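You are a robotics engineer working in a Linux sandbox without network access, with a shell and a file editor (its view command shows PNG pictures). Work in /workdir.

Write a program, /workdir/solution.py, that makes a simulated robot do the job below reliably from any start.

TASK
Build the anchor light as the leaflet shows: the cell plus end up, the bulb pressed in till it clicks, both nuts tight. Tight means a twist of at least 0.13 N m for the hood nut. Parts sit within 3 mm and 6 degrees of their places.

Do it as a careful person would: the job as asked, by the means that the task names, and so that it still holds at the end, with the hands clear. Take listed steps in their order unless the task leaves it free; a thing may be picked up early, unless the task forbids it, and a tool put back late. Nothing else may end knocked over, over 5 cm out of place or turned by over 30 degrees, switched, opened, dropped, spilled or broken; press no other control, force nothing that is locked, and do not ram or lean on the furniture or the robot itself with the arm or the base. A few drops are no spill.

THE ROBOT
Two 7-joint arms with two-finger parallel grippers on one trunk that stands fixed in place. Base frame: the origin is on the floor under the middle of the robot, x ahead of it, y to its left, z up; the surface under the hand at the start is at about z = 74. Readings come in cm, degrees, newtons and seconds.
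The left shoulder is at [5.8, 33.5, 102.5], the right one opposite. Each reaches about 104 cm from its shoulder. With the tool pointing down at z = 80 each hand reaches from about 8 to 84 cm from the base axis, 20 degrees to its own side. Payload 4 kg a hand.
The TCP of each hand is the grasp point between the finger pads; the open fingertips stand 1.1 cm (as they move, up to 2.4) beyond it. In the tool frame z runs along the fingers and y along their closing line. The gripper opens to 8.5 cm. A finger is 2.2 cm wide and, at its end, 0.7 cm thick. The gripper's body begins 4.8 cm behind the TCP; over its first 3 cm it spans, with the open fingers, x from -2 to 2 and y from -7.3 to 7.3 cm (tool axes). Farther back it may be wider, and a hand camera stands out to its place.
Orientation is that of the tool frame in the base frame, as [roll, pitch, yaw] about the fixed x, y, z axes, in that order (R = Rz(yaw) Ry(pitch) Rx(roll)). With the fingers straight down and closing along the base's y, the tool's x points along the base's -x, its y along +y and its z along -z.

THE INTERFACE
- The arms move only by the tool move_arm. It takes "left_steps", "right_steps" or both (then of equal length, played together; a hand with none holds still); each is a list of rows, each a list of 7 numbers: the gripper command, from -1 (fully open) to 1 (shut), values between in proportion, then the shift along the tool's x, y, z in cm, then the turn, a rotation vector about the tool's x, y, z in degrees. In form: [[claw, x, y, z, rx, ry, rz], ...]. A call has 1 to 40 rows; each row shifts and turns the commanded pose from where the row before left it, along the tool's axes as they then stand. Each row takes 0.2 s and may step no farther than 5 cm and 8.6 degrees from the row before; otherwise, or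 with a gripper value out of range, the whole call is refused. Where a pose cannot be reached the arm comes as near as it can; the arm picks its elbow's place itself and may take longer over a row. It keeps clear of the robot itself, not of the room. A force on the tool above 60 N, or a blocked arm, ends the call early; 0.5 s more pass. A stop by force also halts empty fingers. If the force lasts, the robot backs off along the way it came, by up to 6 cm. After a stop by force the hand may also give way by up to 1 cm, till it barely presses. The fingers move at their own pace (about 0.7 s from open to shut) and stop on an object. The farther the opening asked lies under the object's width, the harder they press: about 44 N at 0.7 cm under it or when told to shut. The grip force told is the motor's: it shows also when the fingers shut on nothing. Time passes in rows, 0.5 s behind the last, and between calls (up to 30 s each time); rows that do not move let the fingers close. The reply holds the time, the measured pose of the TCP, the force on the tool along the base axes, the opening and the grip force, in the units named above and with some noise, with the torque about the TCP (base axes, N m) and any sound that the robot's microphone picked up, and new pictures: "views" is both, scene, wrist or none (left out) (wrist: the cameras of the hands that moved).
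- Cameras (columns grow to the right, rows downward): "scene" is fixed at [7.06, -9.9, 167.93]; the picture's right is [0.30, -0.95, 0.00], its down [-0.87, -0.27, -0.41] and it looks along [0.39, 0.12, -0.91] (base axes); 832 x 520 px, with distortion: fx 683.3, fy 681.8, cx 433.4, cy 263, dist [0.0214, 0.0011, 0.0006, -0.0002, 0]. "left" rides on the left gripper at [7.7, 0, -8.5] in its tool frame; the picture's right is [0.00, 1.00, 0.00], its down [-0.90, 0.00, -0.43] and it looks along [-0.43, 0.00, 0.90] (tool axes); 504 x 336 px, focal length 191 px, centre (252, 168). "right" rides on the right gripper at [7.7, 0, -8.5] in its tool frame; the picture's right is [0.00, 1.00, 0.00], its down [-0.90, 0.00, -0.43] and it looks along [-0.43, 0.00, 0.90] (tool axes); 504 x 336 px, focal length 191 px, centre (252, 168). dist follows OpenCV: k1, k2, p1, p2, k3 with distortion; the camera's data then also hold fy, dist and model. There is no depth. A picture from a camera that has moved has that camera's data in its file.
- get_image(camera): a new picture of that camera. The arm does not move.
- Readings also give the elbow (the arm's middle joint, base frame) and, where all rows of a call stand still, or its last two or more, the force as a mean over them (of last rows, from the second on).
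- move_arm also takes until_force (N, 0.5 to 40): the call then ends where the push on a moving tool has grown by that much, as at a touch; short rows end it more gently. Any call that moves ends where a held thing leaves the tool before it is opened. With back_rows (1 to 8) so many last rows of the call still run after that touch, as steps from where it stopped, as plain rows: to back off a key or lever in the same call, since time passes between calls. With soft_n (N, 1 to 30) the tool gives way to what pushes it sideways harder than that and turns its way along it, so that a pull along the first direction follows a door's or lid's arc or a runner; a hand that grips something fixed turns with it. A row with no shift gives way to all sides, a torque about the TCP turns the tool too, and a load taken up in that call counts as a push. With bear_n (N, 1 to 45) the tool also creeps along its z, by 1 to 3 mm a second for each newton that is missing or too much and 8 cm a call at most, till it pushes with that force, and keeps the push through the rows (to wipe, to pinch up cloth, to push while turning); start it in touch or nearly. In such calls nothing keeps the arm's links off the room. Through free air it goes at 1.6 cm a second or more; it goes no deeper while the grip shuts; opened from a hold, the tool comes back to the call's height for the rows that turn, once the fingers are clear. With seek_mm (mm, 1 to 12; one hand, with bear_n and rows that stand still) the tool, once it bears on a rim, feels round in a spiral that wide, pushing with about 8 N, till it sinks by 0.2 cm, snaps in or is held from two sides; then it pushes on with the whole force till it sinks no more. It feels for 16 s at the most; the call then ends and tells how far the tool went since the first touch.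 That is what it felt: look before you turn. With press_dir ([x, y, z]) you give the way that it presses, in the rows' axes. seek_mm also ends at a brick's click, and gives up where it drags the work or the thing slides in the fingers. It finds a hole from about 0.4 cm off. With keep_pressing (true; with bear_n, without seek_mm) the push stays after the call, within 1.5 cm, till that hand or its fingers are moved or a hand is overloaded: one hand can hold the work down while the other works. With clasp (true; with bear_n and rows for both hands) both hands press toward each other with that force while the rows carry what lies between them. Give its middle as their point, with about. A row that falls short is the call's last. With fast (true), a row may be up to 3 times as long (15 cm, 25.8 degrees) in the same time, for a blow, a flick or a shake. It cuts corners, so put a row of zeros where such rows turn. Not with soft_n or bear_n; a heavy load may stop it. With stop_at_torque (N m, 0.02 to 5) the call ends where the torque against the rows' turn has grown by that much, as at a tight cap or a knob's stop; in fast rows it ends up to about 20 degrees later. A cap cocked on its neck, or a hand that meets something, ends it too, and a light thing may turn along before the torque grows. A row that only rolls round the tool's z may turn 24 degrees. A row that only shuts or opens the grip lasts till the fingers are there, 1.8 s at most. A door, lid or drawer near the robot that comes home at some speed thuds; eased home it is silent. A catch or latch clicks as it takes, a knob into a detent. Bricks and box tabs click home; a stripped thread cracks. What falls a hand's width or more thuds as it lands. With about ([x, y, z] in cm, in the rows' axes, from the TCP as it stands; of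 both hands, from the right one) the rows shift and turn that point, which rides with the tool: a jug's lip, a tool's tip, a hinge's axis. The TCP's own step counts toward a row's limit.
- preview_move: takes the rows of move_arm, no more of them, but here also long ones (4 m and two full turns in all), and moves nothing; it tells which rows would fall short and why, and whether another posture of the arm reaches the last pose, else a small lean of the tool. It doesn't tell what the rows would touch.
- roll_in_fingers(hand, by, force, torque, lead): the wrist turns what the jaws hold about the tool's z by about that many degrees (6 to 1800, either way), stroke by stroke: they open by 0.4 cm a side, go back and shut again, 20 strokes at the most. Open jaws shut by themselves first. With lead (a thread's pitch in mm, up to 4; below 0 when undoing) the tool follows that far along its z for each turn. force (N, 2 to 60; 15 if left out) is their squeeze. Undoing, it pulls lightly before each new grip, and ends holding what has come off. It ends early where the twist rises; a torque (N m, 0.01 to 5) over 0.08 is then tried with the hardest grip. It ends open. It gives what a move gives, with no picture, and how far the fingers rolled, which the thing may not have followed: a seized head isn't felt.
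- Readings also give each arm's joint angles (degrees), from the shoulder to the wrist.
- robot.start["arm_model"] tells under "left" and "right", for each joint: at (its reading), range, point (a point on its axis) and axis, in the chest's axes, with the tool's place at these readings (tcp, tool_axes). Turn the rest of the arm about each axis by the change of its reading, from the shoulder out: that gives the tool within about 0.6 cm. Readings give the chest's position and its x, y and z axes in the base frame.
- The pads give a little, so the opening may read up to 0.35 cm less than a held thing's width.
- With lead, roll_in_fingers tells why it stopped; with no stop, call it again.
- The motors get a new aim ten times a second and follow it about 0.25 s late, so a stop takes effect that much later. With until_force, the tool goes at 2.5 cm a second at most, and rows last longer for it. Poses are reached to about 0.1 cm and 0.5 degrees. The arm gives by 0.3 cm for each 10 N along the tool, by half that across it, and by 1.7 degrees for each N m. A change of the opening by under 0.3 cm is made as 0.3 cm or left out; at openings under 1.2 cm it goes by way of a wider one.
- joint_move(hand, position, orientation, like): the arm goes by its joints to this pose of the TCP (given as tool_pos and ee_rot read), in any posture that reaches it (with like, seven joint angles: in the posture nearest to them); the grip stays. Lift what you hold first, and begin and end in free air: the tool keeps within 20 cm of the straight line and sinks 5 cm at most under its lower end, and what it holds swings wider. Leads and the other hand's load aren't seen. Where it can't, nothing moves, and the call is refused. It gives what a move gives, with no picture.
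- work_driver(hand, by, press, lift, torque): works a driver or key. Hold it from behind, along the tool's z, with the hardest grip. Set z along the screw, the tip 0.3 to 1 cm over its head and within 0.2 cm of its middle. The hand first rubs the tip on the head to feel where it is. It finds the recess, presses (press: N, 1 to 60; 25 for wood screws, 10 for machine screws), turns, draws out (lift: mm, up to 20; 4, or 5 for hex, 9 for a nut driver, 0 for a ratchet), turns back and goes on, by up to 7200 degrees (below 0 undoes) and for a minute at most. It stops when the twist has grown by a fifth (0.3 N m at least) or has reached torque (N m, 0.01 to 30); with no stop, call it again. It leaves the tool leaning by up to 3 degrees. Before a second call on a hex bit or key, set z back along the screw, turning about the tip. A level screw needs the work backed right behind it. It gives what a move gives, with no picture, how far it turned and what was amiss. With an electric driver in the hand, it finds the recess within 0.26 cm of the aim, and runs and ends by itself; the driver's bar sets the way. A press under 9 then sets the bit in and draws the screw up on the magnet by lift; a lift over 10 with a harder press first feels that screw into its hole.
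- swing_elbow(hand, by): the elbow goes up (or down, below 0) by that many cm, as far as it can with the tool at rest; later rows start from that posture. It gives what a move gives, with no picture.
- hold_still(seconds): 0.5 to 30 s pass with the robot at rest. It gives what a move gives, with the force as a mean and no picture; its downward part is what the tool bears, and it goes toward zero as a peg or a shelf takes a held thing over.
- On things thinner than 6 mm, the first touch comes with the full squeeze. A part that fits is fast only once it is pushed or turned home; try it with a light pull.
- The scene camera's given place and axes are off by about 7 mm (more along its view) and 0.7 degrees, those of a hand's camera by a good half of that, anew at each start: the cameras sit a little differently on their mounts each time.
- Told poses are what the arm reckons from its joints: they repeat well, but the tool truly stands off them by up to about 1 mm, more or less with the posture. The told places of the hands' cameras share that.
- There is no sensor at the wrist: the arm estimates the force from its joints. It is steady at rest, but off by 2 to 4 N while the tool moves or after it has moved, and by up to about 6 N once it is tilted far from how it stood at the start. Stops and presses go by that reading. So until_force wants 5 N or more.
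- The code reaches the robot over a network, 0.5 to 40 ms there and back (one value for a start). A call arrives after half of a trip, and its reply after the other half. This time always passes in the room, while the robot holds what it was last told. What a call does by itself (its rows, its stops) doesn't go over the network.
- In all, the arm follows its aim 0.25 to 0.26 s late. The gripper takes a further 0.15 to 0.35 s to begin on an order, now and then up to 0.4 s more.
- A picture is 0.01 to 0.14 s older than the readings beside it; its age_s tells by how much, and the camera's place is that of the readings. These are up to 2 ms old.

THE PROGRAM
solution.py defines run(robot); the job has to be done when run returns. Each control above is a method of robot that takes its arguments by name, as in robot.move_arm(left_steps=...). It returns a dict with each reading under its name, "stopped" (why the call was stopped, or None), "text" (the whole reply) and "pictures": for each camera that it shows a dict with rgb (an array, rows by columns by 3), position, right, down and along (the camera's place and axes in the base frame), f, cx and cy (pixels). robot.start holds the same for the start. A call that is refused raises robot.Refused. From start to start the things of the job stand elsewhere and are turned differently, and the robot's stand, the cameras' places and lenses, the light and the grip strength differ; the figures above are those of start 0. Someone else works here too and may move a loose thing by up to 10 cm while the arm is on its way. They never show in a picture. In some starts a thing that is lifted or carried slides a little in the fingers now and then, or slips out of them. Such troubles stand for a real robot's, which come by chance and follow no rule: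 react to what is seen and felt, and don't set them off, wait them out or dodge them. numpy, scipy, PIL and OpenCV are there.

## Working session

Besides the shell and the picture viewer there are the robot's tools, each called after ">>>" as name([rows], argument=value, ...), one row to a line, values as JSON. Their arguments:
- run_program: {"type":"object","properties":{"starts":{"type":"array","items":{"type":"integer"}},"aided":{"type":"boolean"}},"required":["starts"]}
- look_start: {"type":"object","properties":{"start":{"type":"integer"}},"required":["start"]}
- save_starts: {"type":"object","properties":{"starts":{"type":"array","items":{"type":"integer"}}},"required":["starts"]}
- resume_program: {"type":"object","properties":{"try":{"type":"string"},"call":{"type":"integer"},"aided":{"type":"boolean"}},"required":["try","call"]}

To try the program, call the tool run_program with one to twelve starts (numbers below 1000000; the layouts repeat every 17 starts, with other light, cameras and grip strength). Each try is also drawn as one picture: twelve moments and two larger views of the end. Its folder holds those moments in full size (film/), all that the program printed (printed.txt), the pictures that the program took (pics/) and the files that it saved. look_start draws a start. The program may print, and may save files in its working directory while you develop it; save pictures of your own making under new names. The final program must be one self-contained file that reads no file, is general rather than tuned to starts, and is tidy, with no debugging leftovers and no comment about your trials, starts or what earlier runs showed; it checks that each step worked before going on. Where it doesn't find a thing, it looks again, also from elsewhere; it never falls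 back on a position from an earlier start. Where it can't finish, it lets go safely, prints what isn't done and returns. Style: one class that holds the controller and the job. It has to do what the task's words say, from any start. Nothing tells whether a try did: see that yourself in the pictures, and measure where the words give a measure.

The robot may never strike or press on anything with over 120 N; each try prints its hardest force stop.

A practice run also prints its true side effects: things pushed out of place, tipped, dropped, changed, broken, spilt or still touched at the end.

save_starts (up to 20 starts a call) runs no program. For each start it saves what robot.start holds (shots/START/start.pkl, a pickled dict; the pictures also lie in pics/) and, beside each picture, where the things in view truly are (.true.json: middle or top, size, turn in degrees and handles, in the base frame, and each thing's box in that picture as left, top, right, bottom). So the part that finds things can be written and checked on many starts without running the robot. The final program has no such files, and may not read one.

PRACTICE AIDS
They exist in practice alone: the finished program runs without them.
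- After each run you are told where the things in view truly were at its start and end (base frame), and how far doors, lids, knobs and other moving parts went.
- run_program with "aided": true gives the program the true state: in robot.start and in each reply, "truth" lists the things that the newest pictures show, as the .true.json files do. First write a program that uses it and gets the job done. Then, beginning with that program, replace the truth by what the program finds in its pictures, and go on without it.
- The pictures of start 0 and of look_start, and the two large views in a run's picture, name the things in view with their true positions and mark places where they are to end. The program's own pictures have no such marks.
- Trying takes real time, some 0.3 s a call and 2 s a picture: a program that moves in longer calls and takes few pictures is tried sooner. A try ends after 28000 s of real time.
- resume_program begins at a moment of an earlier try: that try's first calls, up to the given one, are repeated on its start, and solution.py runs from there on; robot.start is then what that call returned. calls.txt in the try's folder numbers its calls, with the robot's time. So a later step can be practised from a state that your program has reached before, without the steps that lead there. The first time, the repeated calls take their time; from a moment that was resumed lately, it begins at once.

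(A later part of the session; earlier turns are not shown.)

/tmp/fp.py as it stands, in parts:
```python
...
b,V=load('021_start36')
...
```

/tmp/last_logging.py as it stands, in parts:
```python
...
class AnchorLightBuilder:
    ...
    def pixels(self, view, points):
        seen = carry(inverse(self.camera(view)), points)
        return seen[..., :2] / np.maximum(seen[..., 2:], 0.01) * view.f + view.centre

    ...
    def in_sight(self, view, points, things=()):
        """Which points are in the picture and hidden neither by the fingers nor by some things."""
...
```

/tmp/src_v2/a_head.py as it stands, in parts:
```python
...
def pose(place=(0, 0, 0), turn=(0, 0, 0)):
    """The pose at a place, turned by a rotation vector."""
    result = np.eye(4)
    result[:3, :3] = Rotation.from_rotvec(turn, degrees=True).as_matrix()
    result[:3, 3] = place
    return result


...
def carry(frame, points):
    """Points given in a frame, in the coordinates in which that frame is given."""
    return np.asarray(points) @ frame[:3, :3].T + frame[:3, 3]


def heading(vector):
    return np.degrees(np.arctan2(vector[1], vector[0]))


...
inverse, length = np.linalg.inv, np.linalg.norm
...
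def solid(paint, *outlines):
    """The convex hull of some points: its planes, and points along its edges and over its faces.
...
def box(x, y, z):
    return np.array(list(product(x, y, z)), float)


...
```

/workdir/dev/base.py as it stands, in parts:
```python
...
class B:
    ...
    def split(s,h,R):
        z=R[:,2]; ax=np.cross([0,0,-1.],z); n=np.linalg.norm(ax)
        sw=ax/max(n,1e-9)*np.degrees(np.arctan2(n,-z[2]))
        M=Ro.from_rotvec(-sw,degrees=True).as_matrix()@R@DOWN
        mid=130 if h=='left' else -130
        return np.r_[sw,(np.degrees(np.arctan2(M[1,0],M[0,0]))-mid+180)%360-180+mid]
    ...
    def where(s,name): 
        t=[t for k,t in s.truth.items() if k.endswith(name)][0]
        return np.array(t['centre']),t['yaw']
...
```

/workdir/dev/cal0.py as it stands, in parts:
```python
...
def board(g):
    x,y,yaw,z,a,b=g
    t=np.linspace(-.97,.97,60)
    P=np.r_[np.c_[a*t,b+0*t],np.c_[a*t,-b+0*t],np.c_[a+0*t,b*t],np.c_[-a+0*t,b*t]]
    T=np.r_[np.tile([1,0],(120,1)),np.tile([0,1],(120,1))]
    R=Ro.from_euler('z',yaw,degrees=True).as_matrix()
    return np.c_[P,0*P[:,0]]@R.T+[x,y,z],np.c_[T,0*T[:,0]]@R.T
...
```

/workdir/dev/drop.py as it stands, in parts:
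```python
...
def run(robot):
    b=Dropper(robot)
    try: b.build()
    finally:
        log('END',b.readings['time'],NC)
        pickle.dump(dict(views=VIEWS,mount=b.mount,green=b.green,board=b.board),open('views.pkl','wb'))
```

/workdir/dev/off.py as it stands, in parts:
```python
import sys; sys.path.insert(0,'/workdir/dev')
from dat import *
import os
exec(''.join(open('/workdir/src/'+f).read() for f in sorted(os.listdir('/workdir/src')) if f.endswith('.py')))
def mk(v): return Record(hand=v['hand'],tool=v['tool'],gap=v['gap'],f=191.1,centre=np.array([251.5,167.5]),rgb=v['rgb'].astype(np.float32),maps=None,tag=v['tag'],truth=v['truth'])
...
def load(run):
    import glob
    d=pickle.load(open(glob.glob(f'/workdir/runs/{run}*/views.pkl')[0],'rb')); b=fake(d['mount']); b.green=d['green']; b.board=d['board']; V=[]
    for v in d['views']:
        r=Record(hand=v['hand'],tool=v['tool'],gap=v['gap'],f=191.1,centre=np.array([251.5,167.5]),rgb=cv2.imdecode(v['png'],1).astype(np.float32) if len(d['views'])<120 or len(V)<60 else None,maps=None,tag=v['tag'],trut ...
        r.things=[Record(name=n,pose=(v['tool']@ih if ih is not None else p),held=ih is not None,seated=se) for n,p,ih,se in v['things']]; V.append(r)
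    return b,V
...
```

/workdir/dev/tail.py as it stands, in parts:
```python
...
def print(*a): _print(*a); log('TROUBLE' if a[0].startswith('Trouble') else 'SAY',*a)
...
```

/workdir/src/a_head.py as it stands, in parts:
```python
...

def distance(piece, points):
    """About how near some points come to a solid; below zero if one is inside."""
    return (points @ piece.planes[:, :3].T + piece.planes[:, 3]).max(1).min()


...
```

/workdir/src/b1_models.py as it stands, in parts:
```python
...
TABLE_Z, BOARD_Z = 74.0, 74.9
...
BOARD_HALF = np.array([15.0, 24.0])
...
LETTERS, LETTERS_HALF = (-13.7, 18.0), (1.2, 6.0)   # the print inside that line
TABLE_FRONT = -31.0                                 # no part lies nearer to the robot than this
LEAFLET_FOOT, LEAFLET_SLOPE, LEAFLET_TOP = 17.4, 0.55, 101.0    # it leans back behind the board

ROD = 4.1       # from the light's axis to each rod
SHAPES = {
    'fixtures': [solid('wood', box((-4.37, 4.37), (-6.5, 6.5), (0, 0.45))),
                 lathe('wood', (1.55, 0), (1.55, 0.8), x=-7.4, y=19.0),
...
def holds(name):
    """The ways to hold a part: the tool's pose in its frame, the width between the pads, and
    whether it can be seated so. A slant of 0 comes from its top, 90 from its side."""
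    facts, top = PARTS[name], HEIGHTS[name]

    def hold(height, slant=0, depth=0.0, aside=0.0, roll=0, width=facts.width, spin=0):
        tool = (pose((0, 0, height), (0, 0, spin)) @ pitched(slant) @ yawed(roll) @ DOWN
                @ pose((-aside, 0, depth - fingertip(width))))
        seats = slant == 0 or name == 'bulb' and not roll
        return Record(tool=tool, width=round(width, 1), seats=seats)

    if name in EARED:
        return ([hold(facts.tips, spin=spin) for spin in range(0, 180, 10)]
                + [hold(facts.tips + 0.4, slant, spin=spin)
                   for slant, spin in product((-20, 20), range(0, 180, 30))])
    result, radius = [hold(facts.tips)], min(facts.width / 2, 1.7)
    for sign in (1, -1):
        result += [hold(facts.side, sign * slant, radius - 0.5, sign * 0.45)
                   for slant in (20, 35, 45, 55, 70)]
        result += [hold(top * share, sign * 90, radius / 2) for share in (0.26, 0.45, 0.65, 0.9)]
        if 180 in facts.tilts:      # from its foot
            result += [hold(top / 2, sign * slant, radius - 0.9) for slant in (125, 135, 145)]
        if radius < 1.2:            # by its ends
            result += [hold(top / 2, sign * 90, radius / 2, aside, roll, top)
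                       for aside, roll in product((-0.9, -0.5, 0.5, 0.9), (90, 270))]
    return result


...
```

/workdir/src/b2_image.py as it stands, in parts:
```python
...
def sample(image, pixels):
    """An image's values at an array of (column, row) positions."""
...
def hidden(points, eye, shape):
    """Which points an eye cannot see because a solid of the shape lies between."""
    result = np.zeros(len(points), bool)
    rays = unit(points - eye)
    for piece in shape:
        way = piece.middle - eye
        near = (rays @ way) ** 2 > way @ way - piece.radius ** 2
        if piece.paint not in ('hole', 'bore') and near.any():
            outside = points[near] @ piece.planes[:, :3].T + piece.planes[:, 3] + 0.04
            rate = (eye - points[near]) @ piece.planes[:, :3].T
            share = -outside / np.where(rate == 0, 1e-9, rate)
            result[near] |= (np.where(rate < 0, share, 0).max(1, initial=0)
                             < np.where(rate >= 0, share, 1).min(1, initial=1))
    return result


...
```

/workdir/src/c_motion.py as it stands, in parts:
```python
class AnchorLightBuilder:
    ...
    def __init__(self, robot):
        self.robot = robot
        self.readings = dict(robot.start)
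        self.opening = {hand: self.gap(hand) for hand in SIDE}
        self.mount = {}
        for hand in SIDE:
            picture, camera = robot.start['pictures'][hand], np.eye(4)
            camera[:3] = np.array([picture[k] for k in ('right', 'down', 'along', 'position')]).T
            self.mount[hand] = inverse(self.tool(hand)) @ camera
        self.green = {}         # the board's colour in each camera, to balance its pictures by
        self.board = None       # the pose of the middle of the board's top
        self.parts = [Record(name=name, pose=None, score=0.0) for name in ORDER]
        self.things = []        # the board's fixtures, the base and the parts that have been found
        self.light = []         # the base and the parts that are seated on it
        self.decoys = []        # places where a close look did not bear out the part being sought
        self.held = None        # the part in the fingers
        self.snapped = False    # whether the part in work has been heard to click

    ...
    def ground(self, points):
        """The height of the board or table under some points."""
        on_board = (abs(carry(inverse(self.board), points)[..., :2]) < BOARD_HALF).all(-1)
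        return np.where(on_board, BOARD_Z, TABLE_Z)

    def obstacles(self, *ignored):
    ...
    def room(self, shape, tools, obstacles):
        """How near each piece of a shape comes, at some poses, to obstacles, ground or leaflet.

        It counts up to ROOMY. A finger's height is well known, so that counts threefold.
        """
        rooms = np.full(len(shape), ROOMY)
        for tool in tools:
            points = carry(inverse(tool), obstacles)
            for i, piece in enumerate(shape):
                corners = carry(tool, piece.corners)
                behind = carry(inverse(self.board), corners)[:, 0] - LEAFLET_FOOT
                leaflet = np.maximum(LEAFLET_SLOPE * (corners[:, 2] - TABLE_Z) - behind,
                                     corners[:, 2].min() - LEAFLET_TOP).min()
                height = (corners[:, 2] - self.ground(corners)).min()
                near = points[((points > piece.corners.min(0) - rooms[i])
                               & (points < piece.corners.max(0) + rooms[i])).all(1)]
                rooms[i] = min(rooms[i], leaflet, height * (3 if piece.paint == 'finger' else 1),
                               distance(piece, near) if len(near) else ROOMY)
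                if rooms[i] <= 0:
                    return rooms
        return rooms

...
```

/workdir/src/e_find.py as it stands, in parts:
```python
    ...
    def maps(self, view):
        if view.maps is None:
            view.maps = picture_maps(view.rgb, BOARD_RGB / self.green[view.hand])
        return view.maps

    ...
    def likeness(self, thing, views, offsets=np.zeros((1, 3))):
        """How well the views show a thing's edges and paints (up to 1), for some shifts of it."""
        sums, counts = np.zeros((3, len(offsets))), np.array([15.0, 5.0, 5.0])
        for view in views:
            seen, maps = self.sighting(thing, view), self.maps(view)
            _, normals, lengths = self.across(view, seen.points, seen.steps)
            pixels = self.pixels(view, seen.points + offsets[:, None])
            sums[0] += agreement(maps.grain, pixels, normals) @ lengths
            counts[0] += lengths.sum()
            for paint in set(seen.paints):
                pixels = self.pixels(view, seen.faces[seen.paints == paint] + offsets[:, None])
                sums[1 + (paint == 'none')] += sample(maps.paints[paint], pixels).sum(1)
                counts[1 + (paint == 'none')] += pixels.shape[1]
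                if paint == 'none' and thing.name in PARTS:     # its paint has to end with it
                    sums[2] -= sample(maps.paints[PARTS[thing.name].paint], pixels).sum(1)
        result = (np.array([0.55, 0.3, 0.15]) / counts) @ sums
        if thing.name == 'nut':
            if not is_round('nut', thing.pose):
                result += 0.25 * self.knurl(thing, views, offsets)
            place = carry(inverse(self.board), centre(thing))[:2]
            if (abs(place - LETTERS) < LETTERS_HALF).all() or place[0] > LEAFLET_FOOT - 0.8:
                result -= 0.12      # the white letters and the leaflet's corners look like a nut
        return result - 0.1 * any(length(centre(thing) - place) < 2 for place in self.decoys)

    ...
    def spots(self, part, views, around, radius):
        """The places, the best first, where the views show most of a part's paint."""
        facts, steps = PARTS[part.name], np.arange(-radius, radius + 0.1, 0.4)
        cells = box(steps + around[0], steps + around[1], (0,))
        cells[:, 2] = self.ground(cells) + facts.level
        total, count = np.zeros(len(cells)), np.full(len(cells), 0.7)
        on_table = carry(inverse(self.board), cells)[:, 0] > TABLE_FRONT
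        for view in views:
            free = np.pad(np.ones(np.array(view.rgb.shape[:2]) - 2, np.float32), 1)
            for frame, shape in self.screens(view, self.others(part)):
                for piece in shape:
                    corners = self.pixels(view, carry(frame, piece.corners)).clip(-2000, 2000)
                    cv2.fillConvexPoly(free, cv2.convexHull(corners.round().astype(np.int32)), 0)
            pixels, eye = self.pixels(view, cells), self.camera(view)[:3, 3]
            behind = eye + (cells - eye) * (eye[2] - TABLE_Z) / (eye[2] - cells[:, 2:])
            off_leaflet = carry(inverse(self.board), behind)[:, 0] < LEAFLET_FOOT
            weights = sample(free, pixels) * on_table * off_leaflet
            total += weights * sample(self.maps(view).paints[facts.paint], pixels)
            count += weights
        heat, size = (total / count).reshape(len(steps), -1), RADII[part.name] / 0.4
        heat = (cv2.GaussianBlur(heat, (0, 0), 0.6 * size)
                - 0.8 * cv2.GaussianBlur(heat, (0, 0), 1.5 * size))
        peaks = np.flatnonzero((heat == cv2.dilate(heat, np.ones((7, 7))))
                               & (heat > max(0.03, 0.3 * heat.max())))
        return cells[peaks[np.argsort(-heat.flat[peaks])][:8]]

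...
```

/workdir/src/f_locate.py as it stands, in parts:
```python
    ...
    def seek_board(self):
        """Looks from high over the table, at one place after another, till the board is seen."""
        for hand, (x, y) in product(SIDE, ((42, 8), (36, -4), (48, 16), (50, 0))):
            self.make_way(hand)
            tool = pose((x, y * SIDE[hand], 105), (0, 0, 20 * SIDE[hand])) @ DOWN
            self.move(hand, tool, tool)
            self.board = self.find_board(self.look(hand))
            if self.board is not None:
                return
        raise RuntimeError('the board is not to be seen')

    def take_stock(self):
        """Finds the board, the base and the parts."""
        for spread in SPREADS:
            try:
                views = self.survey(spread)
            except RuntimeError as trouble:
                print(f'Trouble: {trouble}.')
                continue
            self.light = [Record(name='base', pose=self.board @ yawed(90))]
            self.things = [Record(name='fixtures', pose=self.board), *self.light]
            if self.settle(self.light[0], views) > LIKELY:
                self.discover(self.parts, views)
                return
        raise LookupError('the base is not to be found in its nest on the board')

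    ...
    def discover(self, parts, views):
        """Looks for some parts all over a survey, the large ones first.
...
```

```bash
cd /workdir && cp -r src /tmp/src_v3 && python3 - <<'E'
def sub(p,a,b):
    p='/workdir/src/'+p; s=open(p).read(); assert s.count(a)==1,(p,a,s.count(a)); open(p,'w').write(s.replace(a,b))
import subprocess
print(subprocess.run('grep -n "LEAFLET\|TABLE_FRONT\|4.37" src/*',shell=True,capture_output=True,text=True,cwd='/workdir').stdout)
sub('b1_models.py','''LEAFLET_FOOT, LEAFLET_SLOPE, LEAFLET_TOP = 17.4, 0.55, 101.0    # it leans back behind the board
''','''NEST_HALF, NEST_TOP = np.array([4.37, 6.5]), 0.45   # the frame in which the base stands

# The leaflet leans back behind the board; the origin of its frame is the middle of its lower edge.
LEAFLET = solid('paper', box((0, 20), (-21, 21), (0,)), box((14.8, 20), (-21, 21), (27,)))
''')
sub('b1_models.py','''solid('wood', box((-4.37, 4.37), (-6.5, 6.5), (0, 0.45))),''','''solid('wood', box((-1, 1), (-1, 1), (0, 1)) * (*NEST_HALF, NEST_TOP)),''')
sub('b1_models.py','''        if radius < 1.2:            # by its ends
            result += [hold(top / 2, sign * 90, radius / 2, aside, roll, top)
                       for aside, roll in product((-0.9, -0.5, 0.5, 0.9), (90, 270))]
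''','''        result += [hold(top / 2, sign * 90, radius / 2, aside, roll, top)       # by its ends
                   for aside, roll in product((-0.9, -0.5, 0.5, 0.9), (90, 270))]
''')
sub('c_motion.py','''        """The height of the board or table under some points."""
        on_board = (abs(carry(inverse(self.board), points)[..., :2]) < BOARD_HALF).all(-1)
        return np.where(on_board, BOARD_Z, TABLE_Z)
''','''        """The height of the nest, the board or the table under some points."""
        places = abs(carry(inverse(self.board), points)[..., :2])
        return (np.where((places < BOARD_HALF).all(-1), BOARD_Z, TABLE_Z)
                + NEST_TOP * (places < NEST_HALF).all(-1))
''')
sub('c_motion.py','''                behind = carry(inverse(self.board), corners)[:, 0] - LEAFLET_FOOT
                leaflet = np.maximum(LEAFLET_SLOPE * (corners[:, 2] - TABLE_Z) - behind,
                                     corners[:, 2].min() - LEAFLET_TOP).min()
''','''                leaflet = clearances(LEAFLET, carry(inverse(self.leaflet), corners)).min(0).max()
''')
sub('a_head.py','''def distance(piece, points):
    """About how near some points come to a solid; below zero if one is inside."""
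    return (points @ piece.planes[:, :3].T + piece.planes[:, 3]).max(1).min()
''','''def clearances(piece, points):
    """How far each of some points lies outside each of a solid's planes."""
    return points @ piece.planes[:, :3].T + piece.planes[:, 3]


def distance(piece, points):
    """About how near some points come to a solid; below zero if one is inside."""
    return clearances(piece, points).max(1).min()
''')
sub('b2_image.py','''points[near] @ piece.planes[:, :3].T + piece.planes[:, 3] + 0.04''','''clearances(piece, points[near]) + 0.04''')
sub('c_motion.py','''        self.parts = [Record''','''        self.leaflet = None     # the pose of the leaflet
        self.parts = [Record''')
sub('f_locate.py','''            if self.board is not None:
                return
''','''            if self.board is not None:
                self.leaflet = self.board @ pose((17, 0, TABLE_Z - BOARD_Z))    # at the nearest
                return
''')
sub('f_locate.py','''                self.discover(self.parts, views)
''','''                self.find_leaflet(views)
                self.discover(self.parts, views)
''')
sub('f_locate.py','''Finds the board, the base and the parts."""''','''Finds the board, the base, the leaflet and the parts."""''')
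sub('f_locate.py','''    def take_stock(self):''','''    def find_leaflet(self, views):
        """Finds the leaflet's lower edge, at which the table's wood ends behind the board."""
        along, best = np.arange(-36, 36.1), -np.inf
        strip = box((-0.75, -0.25, 0.25, 0.75), along, (0,))
        for x, yaw in product(np.arange(17, 21, 0.2), range(-6, 7)):
            frame = self.board @ pose((x, 0, TABLE_Z - BOARD_Z), (0, 0, yaw))
            points, steps = carry(frame, strip), []
            for view in views:
                wood = sample(self.maps(view).paints['none'], self.pixels(view, points))
                seen = self.in_sight(view, points).reshape(4, -1).all(0)
                steps.append(np.array([1, 1, -1, -1]) @ wood.reshape(4, -1) * seen)
            sums = np.convolve(np.sum(steps, axis=0) - 0.5, np.ones(43), 'same')
            if sums.max() > best:
                best, self.leaflet = sums.max(), frame @ pose((0, along[sums.argmax()], 0))

    def take_stock(self):''')
sub('e_find.py','''            off_leaflet = carry(inverse(self.board), behind)[:, 0] < LEAFLET_FOOT
''','''            back = inverse(self.leaflet)
            off_leaflet = ~hidden(carry(back, behind), carry(back, eye), [LEAFLET])
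''')
sub('e_find.py','''            if (abs(place - LETTERS) < LETTERS_HALF).all() or place[0] > LEAFLET_FOOT - 0.8:
                result -= 0.12      # the white letters and the leaflet's corners look like a nut
''','''            if (abs(place - LETTERS) < LETTERS_HALF).all():
                result -= 0.1       # the white letters look somewhat like a nut
''')
E
sed -i "s/b.green=d\['green'\]; b.board=d\['board'\]; V=\[\]/b.green=d['green']; b.board=d['board']; b.leaflet=d.get('leaflet',b.board@pose((17,0,-.9))); V=[]/" dev/off.py
sed -i "s/board=b.board),open/board=b.board,leaflet=b.leaflet),open/" dev/tail.py dev/drop.py
cat > /tmp/l1.py <<'E'
exec(open('/workdir/dev/off.py').read())
import glob,json
from multiprocessing import Pool
cv2.setNumThreads(1)
def one(d):
    run=os.path.basename(os.path.dirname(d)); b,V=load(run)
    sv=[v for v in V[:11] if v.tag=='survey' and v.rgb is not None][-10:]
    s=int(run.split('start')[1]); t0=time.time(); b.find_leaflet(sv); dt=time.time()-t0
    T=[t for v in V for t in v.truth]+sum([json.load(open(f'/workdir/shots/{s%17}/pics/000_{c}.true.json'))['things'] for c in('scene','left','right')],[])
    l=[t for t in T if 'leaflet' in t['name']]
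    if not l: return f'{s} no truth {carry(inverse(b.board),b.leaflet[:3,3])}'
    f=pose((*l[0]['centre'][:2],74),(0,0,l[0]['yaw']+90))@pose((-9.65,0,0)); e=inverse(f)@b.leaflet
    return f'{s} {e[:2,3]} {heading(e[:,0]):.1f} {dt:.1f}s'
if __name__=='__main__':
    with Pool(2) as P: print(' | '.join(P.map(one,sorted(glob.glob('/workdir/runs/03[89]*/views.pkl')+glob.glob('/workdir/runs/040*/views.pkl')))))
E
OMP_NUM_THREADS=1 python3 /tmp/l1.py
```

```text
src/b1_models.py:9:TABLE_FRONT = -31.0                                 # no part lies nearer to the robot than this
src/b1_models.py:10:LEAFLET_FOOT, LEAFLET_SLOPE, LEAFLET_TOP = 17.4, 0.55, 101.0    # it leans back behind the board
src/b1_models.py:14:    'fixtures': [solid('wood', box((-4.37, 4.37), (-6.5, 6.5), (0, 0.45))),
src/c_motion.py:105:                behind = carry(inverse(self.board), corners)[:, 0] - LEAFLET_FOOT
src/c_motion.py:106:                leaflet = np.maximum(LEAFLET_SLOPE * (corners[:, 2] - TABLE_Z) - behind,
src/c_motion.py:107:                                     corners[:, 2].min() - LEAFLET_TOP).min()
src/e_find.py:45:            if (abs(place - LETTERS) < LETTERS_HALF).all() or place[0] > LEAFLET_FOOT - 0.8:
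src/e_find.py:126:        on_table = carry(inverse(self.board), cells)[:, 0] > TABLE_FRONT
src/e_find.py:135:            off_leaflet = carry(inverse(self.board), behind)[:, 0] < LEAFLET_FOOT

1032 [0.36 0.24] -0.0 1.4s | 1039 [0.48 0.08] -0.1 1.4s | 1056 [0.43 0.29] -0.8 1.4s | 1097 no truth [20.2  0.  -0.9] | 1099 [0.5  0.13] 0.2 1.4s | 110 [ 0.25 -0.07] -0.0 1.4s | 114 [0.29 0.47] 0.2 1.4s | 115 [ 0.37 -0.21] -0.1 1.4s | 116 [0.46 0.01] 0.0 1.5s | 117 [0.55 0.03] -0.0 1.2s | 118 no truth [17.95 -9.99 -0.9 ] | 119 [ 0.56 -0.  ] 0.0 1.3s | 120 [0.4  0.26] -0.2 1.4s | 121 [0.39 0.15] 0.0 1.3s | 122 [0.46 0.33] -0.1 1.4s | 123 [0.33 0.06] -0.9 1.4s | 124 [0.3  0.49] 0.1 1.3s | 125 no truth [20.4  0.  -0.9] | 121 [0.4  0.14] -0.0 1.3s | 34 [ 0.48 -0.18] -0.2 1.3s | 35 [0.37 0.43] 0.0 1.4s | 37 [0.44 0.32] -0.1 1.3s | 39 [0.4 0.4] -0.1 1.4s | 40 [0.57 0.03] 0.0 1.4s | 41 [0.45 0.47] 0.2 1.3s | 42 [0.44 0.05] 0.0 1.2s | 43 [0.5  0.04] -0.0 1.2s | 44 [ 0.59 -0.45] -0.1 1.3s | 45 [ 0.58 -0.08] -0.1 1.3s | 46 [0.36 0.27] 0.0 1.3s<stdin>:4: SyntaxWarning: invalid escape sequence '\|'
```

```bash
cd /workdir; ls; wc -l src/*; cat dev/mk.sh; cat src/a_head.py src/b1_models.py
```

```text
dev
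pics
runs
shots
solution.py
src
start0
  130 src/a_head.py
  242 src/b1_models.py
  110 src/b2_image.py
  162 src/c_motion.py
   86 src/d_calib.py
  174 src/e_find.py
  139 src/f_locate.py
   93 src/g_plan.py
  266 src/h_job.py
 1402 total
#!/bin/sh
cd /workdir; if [ "$1" = final ]; then cat src/*.py > solution.py; else cat src/*.py dev/tail.py $1 > solution.py; fi; python3 -c "import ast;ast.parse(open('solution.py').read())"
"""Builds the anchor light in the leaflet's order: cell, deck, bulb, lens, hood, two nuts.

Lengths are in cm and angles in degrees. A pose is a 4x4 matrix in the robot's base frame.
Every thing has a shape, made of convex solids, in a frame of its own: the origin lies in the
middle of its foot and z points to the end that is up in the finished light. The same shapes
serve to find the things in the hand cameras' pictures and to keep the hands clear of them.
"""
from functools import lru_cache, partial
from itertools import product
from types import SimpleNamespace as Record

import cv2
import numpy as np
from scipy.optimize import least_squares
from scipy.spatial import ConvexHull
from scipy.spatial.transform import Rotation


# ---------------------------------------------------------------------------------- geometry

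def pose(place=(0, 0, 0), turn=(0, 0, 0)):
    """The pose at a place, turned by a rotation vector."""
    result = np.eye(4)
    result[:3, :3] = Rotation.from_rotvec(turn, degrees=True).as_matrix()
    result[:3, 3] = place
    return result


def yawed(angle):
    return pose(turn=(0, 0, angle))


def pitched(angle):
    return pose(turn=(0, angle, 0))


def shifted(frame, x=0.0, y=0.0, z=0.0):
    """The pose moved along the base's axes."""
    result = frame.copy()
    result[:3, 3] += x, y, z
    return result


def turn_of(frame):
    return Rotation.from_matrix(frame[:3, :3]).as_rotvec(degrees=True)


def carry(frame, points):
    """Points given in a frame, in the coordinates in which that frame is given."""
    return np.asarray(points) @ frame[:3, :3].T + frame[:3, 3]


def heading(vector):
    return np.degrees(np.arctan2(vector[1], vector[0]))


def wrap(angle):
    return (angle + 180) % 360 - 180


def unit(vectors):
    return vectors / np.maximum(np.linalg.norm(vectors, axis=-1, keepdims=True), 1e-9)


inverse, length = np.linalg.inv, np.linalg.norm
DOWN = pitched(180)


def ring(radius, z, x=0.0, y=0.0, corners=32):
    angles = np.arange(corners) * 2 * np.pi / corners
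    return np.c_[x + radius * np.cos(angles), y + radius * np.sin(angles), np.full(corners, z)]


def solid(paint, *outlines):
    """The convex hull of some points: its planes, and points along its edges and over its faces.

    Each of these points comes with its edge's direction and the normals of the two faces there.
    """
    hull = ConvexHull(np.vstack(outlines))
    normals, samples = hull.equations[:, :3], []
    for face, corner in product(range(len(normals)), range(3)):
        other = hull.neighbors[face, corner]
        if face < other:
            a, b = hull.points[np.delete(hull.simplices[face], corner)]
            count = int(np.ceil(length(b - a) / 0.4))
            samples += [[a + (b - a) * (i + 0.5) / count, (b - a) / count, normals[face],
                         normals[other]] for i in range(count)]
    points, steps, left, right = np.array(samples).transpose(1, 0, 2)
    corners, middle = hull.points[hull.vertices], (hull.min_bound + hull.max_bound) / 2
    return Record(paint=paint, planes=np.unique(hull.equations.round(4), axis=0), corners=corners,
                  middle=middle, radius=length(corners - middle, axis=1).max(), points=points,
                  steps=steps, left=left, right=right, crease=(left * right).sum(1) < 0.6)


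def lathe(paint, *profile, x=0.0, y=0.0):
    """A round solid from (radius, height) pairs."""
    corners = 32 if max(radius for radius, _ in profile) > 0.6 else 16
    return solid(paint, *[ring(radius, z, x, y, corners) for radius, z in profile])


def box(x, y, z):
    return np.array(list(product(x, y, z)), float)


def flange(paint, radius, ear, heights):
    """The plate of the deck or hood: a disc drawn out to an ear at each rod."""
    return solid(paint, *[ring(r, z, x) for z in heights
                          for r, x in ((radius, 0), (ear, ROD), (ear, -ROD))])


def hole(radius, z, x=0.0):
    return lathe('hole', (radius, z), (radius, z + 0.01), x=x)


def clearances(piece, points):
    """How far each of some points lies outside each of a solid's planes."""
    return points @ piece.planes[:, :3].T + piece.planes[:, 3]


def distance(piece, points):
    """About how near some points come to a solid; below zero if one is inside."""
    return clearances(piece, points).max(1).min()


def cloud(shape):
    """Points over a shape's surface, thinned to about one every half centimetre."""
    points = np.vstack([piece.points for piece in shape])
    return points[np.unique((points / 0.45).round(), axis=0, return_index=True)[1]]


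# --------------------------------------------------------------------------- the kit, the robot

TABLE_Z, BOARD_Z = 74.0, 74.9

# In the board's frame, whose origin is the middle of its top and whose x points from the robot.
BOARD_HALF = np.array([15.0, 24.0])
LINE_HALF = np.array([14.59, 23.57])                # the white line round it
LETTERS, LETTERS_HALF = (-13.7, 18.0), (1.2, 6.0)   # the print inside that line
TABLE_FRONT = -31.0                                 # no part lies nearer to the robot than this
NEST_HALF, NEST_TOP = np.array([4.37, 6.5]), 0.45   # the frame in which the base stands

# The leaflet leans back behind the board; the origin of its frame is the middle of its lower edge.
LEAFLET = solid('paper', box((0, 20), (-21, 21), (0,)), box((14.8, 20), (-21, 21), (27,)))

ROD = 4.1       # from the light's axis to each rod
SHAPES = {
    'fixtures': [solid('wood', box((-1, 1), (-1, 1), (0, 1)) * (*NEST_HALF, NEST_TOP)),
                 lathe('wood', (1.55, 0), (1.55, 0.8), x=-7.4, y=19.0),
                 *[lathe('wood', (0.3, 0), (0.3, 0.8), x=x, y=-20.4) for x in (-3.2, -10.1)]],
    'base': [solid('brass', box((-5.58, 5.58), (-3.55, 3.55), (0, 0.5))),
             lathe('brass', (2.97, 0.5), (2.97, 5.0)), hole(1.7, 5.0),
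             *[lathe('brass', (0.3, 0.5), (0.3, 14.95), x=x) for x in (-ROD, ROD)]],
    'cell': [lathe('blue', (1.64, 0), (1.64, 4.2)), lathe('pale', (1.64, 4.2), (1.64, 5.95)),
             lathe('pale', (0.45, 5.95), (0.45, 6.1))],
    'deck': [lathe('dark', (3.0, 0), (3.0, 1.9)), flange('dark', 3.45, 0.9, (1.9, 2.2)),
             lathe('dark', (2.3, 2.2), (2.2, 2.65)), lathe('pale', (1.24, 2.65), (1.24, 4.0)),
             hole(0.72, 4.0), hole(0.38, 2.2, -ROD), hole(0.38, 2.2, ROD)],
    'bulb': [lathe('pale', (0.7, 0), (0.7, 1.76)),
             lathe('yellow', (0.94, 1.76), (0.94, 3.95), (0.8, 4.35), (0.5, 4.6), (0.1, 4.7))],
    'lens': [lathe('glass', (2.76, 0), (2.76, 6.2)), lathe('bore', (2.33, -0.01), (2.33, 0)),
             lathe('bore', (2.33, 6.2), (2.33, 6.21))],
    'hood': [lathe('brass', (2.3, 0), (2.3, 0.6)), flange('brass', 3.47, 0.9, (0.6, 0.95)),
             lathe('brass', (2.78, 1.0), (1.1, 2.0)),
             lathe('brass', (1.45, 2.8), (1.45, 3.35), (0.9, 3.6)),
             hole(0.38, 0.95, -ROD), hole(0.38, 0.95, ROD)],
    'nut': [lathe('pale', (0.65, 0), (0.65, 0.75)), lathe('pale', (1.02, 0.75), (1.02, 2.0)),
            hole(0.3, -0.01), hole(0.3, 2.0)],
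}
CLOUDS = {name: cloud(shape) for name, shape in SHAPES.items()}
HEIGHTS = {name: max(piece.corners[:, 2].max() for piece in SHAPES[name]) for name in SHAPES}
RADII = {'cell': 1.7, 'deck': 3.4, 'bulb': 1.1, 'lens': 2.8, 'hood': 3.4, 'nut': 1.0}
EARED = 'deck', 'hood'

# How far a thing may move and turn, along and about x, y and z, when it is fitted to pictures.
LEVEL, LEANING = (2, 2, 0.03, 0.2, 0.2, 30), (2, 2, 0.1, 3, 3, 30)
NESTED, IN_HAND = (0.2, 0.2, 0.01, 0.05, 0.05, 0.15), (0.03, 0.01, 0.1, 0.1, 0.5, 0.5)

# Colours as means and spreads of (blueness, tint, log brightness), in a picture that is balanced
# so that the board has the colour BOARD_RGB.
BOARD_RGB = np.array([100, 122, 102], np.float32)
PAINTS = {
    'board': ((-0.16, -0.26, 4.8), (0.03, 0.03, 0.25)),
    'wood': ((-0.45, 0.08, 5.05), (0.08, 0.035, 0.3)),
    'blue': ((0.42, -0.16, 4.0), (0.14, 0.08, 0.35)),
    'brass': ((-0.85, -0.04, 4.7), (0.25, 0.07, 0.45)),
    'yellow': ((-0.52, -0.09, 5.2), (0.09, 0.04, 0.35)),
    'dark': ((-0.11, 0.03, 4.1), (0.05, 0.05, 0.4)),
    'pale': ((-0.15, 0.02, 5.0), (0.1, 0.05, 0.4)),
    'glass': ((-0.17, -0.12, 4.85), (0.07, 0.07, 0.17)),
    'bore': ((-0.17, -0.12, 4.85), (0.07, 0.07, 0.17)),
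    'hole': ((-0.12, 0.02, 3.5), (0.15, 0.1, 0.5)),
}
WOOD_BRIGHTEST = 5.3, 5.42      # between these, a pixel gets too bright to be of the table

# For each part: the paint that marks it and the height of that paint's middle when it rests; the
# tilts at which it can rest; its width where it is held and how far under that the jaws aim; the
# heights on it of the fingertips when it is taken from its top and of the grip when it is taken
# from its side; how high its foot is over the board once it is seated, how much higher it is
# where it first meets the light, and how near its full depth it has to go to count as seated.
PARTS = {
    'cell': Record(paint='blue', level=2.0, tilts=(0, 90, 180), width=3.3, squeeze=1.5,
                   tips=4.8, side=4.2, seat=0.5, entry=4.5, margin=1.0),
    'deck': Record(paint='dark', level=2.0, tilts=(0,), width=2.4, squeeze=1.5,
                   tips=2.75, side=None, seat=5.0, entry=8.1, margin=0.8),
    'bulb': Record(paint='yellow', level=1.0, tilts=(0, 90), width=1.9, squeeze=0.3,
                   tips=2.5, side=3.3, seat=7.3, entry=1.7, margin=0.8),
    'lens': Record(paint='glass', level=3.0, tilts=(0, 90), width=5.5, squeeze=0.4,
                   tips=4.45, side=4.2, seat=7.2, entry=4.7, margin=0.27),
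    'hood': Record(paint='brass', level=1.3, tilts=(0,), width=2.9, squeeze=1.5,
                   tips=2.35, side=None, seat=12.9, entry=1.5, margin=0.3),
    'nut': Record(paint='pale', level=1.7, tilts=(0, 90, 180), width=2.0, squeeze=0.75,
                  tips=0.9, side=1.7, seat=14.4, entry=0.6, margin=0.3),
}
ORDER = 'cell', 'deck', 'bulb', 'lens', 'hood', 'nut', 'nut'
SURE = 0.6              # a likeness that no other thing than the one sought comes near
LIKELY = 0.42           # the least at which a thing that is sought counts as found
PLAUSIBLE = 0.3         # the least at which it counts as being where it is expected
SPREADS = 1.0, 1.5, 0.6     # how far to the sides the hands go in a first survey and in later ones
ROOMY = 1.8             # more room than this round the hand is no gain
STROKE = 90             # how far a nut is turned with one grip
FLAT = 45               # from one of its flats to the next
PITCH = 0.1             # how far it sinks in a turn
AJAR = 2.75             # the opening at which the fingers pass round it and miss the hood's knob
TWIST = 0.27            # N m; a nut is tight from 0.13 on, and the reading is noisy

SIDE = {'left': 1, 'right': -1}
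FULL_GAP = 8.51
SHOULDER = np.array([5.8, 33.5, 102.5])         # the left one
UPPER_ARM, FOREARM, WRIST = 42.1, 31.4, 31.0    # the last from the wrist's bend to the TCP
ELBOW_UP = [-40, 20, -25, 80, 10, 80, 95]       # joint angles of either arm at rest


def without(things, unwanted):
    return [thing for thing in things if all(thing is not other for other in unwanted)]


def centre(thing):
    return carry(thing.pose, (0, 0, HEIGHTS[thing.name] / 2))


def tilt_of(thing):
    return np.degrees(np.arccos(np.clip(thing.pose[2, 2], -1, 1)))


def overlap(thing, other):
    """How deep one thing would reach into another."""
    points = np.vstack([CLOUDS[thing.name], [piece.middle for piece in SHAPES[thing.name]]])
    points = carry(inverse(other.pose) @ thing.pose, points)
    return -min(distance(piece, points) for piece in SHAPES[other.name])


def is_round(name, frame):
    """Whether a thing in some pose looks the same from all sides."""
    return name not in ('base', *EARED) and abs(frame[2, 2]) > 0.7


def directions(name, tilt):
    """The yaws at which to try a part's shape on a picture."""
    if tilt == 90:
        return range(0, 360, 24)
    return range(0, 180, 12) if name in EARED else (0,)


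def stances(name, frames):
    """The poses of a part that look like the given ones and keep y, the line to grip on, level."""
    return [frame @ yawed(spin) for frame in frames
            for spin in range(0, 360, 10 if is_round(name, frame) else 180)]


def holds(name):
    """The ways to hold a part: the tool's pose in its frame, the width between the pads, and
    whether it can be seated so. A slant of 0 comes from its top, 90 from its side."""
    facts, top = PARTS[name], HEIGHTS[name]

    def hold(height, slant=0, depth=0.0, aside=0.0, roll=0, width=facts.width, spin=0):
        tool = (pose((0, 0, height), (0, 0, spin)) @ pitched(slant) @ yawed(roll) @ DOWN
                @ pose((-aside, 0, depth - fingertip(width))))
        seats = slant == 0 or name == 'bulb' and not roll
        return Record(tool=tool, width=round(width, 1), seats=seats)

    if name in EARED:
        return ([hold(facts.tips, spin=spin) for spin in range(0, 180, 10)]
                + [hold(facts.tips + 0.4, slant, spin=spin)
                   for slant, spin in product((-20, 20), range(0, 180, 30))])
    result, radius = [hold(facts.tips)], min(facts.width / 2, 1.7)
    for sign in (1, -1):
        result += [hold(facts.side, sign * slant, radius - 0.5, sign * 0.45)
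                   for slant in (20, 35, 45, 55, 70)]
        result += [hold(top * share, sign * 90, radius / 2) for share in (0.26, 0.45, 0.65, 0.9)]
        if 180 in facts.tilts:      # from its foot
            result += [hold(top / 2, sign * slant, radius - 0.9) for slant in (125, 135, 145)]
        result += [hold(top / 2, sign * 90, radius / 2, aside, roll, top)       # by its ends
                   for aside, roll in product((-0.9, -0.5, 0.5, 0.9), (90, 270))]
    return result


def cost_of(plan):
    return plan.start.cost + plan.end.cost


def claw(opening):
    """The gripper's command for an opening."""
    return float(np.clip(1 - 2 * opening / FULL_GAP, -1, 1))


def row(opening, change=np.eye(4)):
    """A row of move_arm that makes a change of pose."""
    return [claw(opening), *change[:3, 3].tolist(), *turn_of(change).tolist()]


def fingertip(gap):
    """How far the fingertips stand beyond the TCP at an opening."""
    return np.interp(gap, (2.0, 4.2, 5.6, 7.0, FULL_GAP), (2.35, 2.2, 1.95, 1.6, 1.1))


@lru_cache(maxsize=None)
def hand_shape(gap):
    """The hand and wrist in the tool frame; the fingers and their links come first."""
    tip, pad = fingertip(gap), gap / 2
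    finger = [box((-1.1, 1.1), (pad, pad + 0.7), (tip,)),
              box((-1.1, 1.1), (pad, pad + 1.5), (tip - 0.9, tip - 3.75))]
    link = [box((-1.4, 1.4), (pad, pad + 2.0), (tip - 3.75,)),
            box((-2, 2), (pad - 0.3, pad + 3.2), (tip - 5.3,)),
            box((-2, 2), (0.5, max(6.4, pad + 3)), (-7,)), box((-2, 2), (0, 4.5), (-10,))]
    pieces = [np.vstack(piece) * (1, side, 1) for piece in (finger, link) for side in (1, -1)]
    pieces += [np.vstack([ring(3.8, z, corners=12) for z in (-7.8, -15)]),
               np.vstack([ring(4.9, z, corners=12) for z in (-15, -36)]),
               box((-6, 10.3), (-1.9, 1.9), (-12, -7.8)), box((0, 8), (-4.5, 4.5), (-21, -14))]
    return [solid('finger' if i < 2 else 'hand', piece) for i, piece in enumerate(pieces)]


def swing_twist(hand, tool):
    """A tool's lean (a rotation vector) and its yaw, counted so that the wrist never winds up."""
    axis = np.cross((0, 0, -1), tool[:3, 2])
    swing = unit(axis) * np.degrees(np.arctan2(length(axis), -tool[2, 2]))
    middle = 130 * SIDE[hand]
    return np.r_[swing, middle + wrap(heading((pose(turn=-swing) @ tool @ DOWN)[:, 0]) - middle)]


def between(hand, start, end, step, turn):
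    """The poses after start up to end, at most so many cm and degrees apart."""
    a, b = swing_twist(hand, start), swing_twist(hand, end)
    way = end[:3, 3] - start[:3, 3]
    count = max(1, int(np.ceil(max(length(way) / step,
                                   (length((b - a)[:3]) + abs(b - a)[3]) / turn))))
    poses = []
    for share in np.arange(1, count + 1) / count:
        angles = a + (b - a) * share
        poses.append(pose(start[:3, 3] + way * share, angles[:3]) @ yawed(angles[3]) @ DOWN)
    return poses


def strain(hand, tool):
    """How awkward a pose is for an arm with its elbow up; infinite where it is out of reach."""
    shoulder = SHOULDER * (1, SIDE[hand], 1)
    wrist = carry(tool, (0, 0, -WRIST))
    reach = length(wrist - shoulder)
    if not 25 < reach < UPPER_ARM + FOREARM - 0.7:
        return np.inf
    along = (wrist - shoulder) / reach
    up = unit(np.array([0, 0, 1]) - along * along[2])
    out = 0.95 * up + 0.31 * SIDE[hand] * np.cross(up, along)
    near = (UPPER_ARM ** 2 - FOREARM ** 2 + reach ** 2) / (2 * reach)
    elbow = shoulder + along * near + out * np.sqrt(UPPER_ARM ** 2 - near ** 2)
    forearm = unit(wrist - elbow) @ tool[:3, :3]
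    bend, roll = np.degrees(np.arccos(forearm[2])), heading(forearm)
    twist = swing_twist(hand, tool)[3] - 130 * SIDE[hand]
    if bend > 112 or abs(roll) > 150 or abs(twist) > 145:
        return np.inf
    return ((reach - 48) / 20) ** 2 + ((bend - 60) / 45) ** 4 + (roll ** 4 + twist ** 4) / 130 ** 4
```

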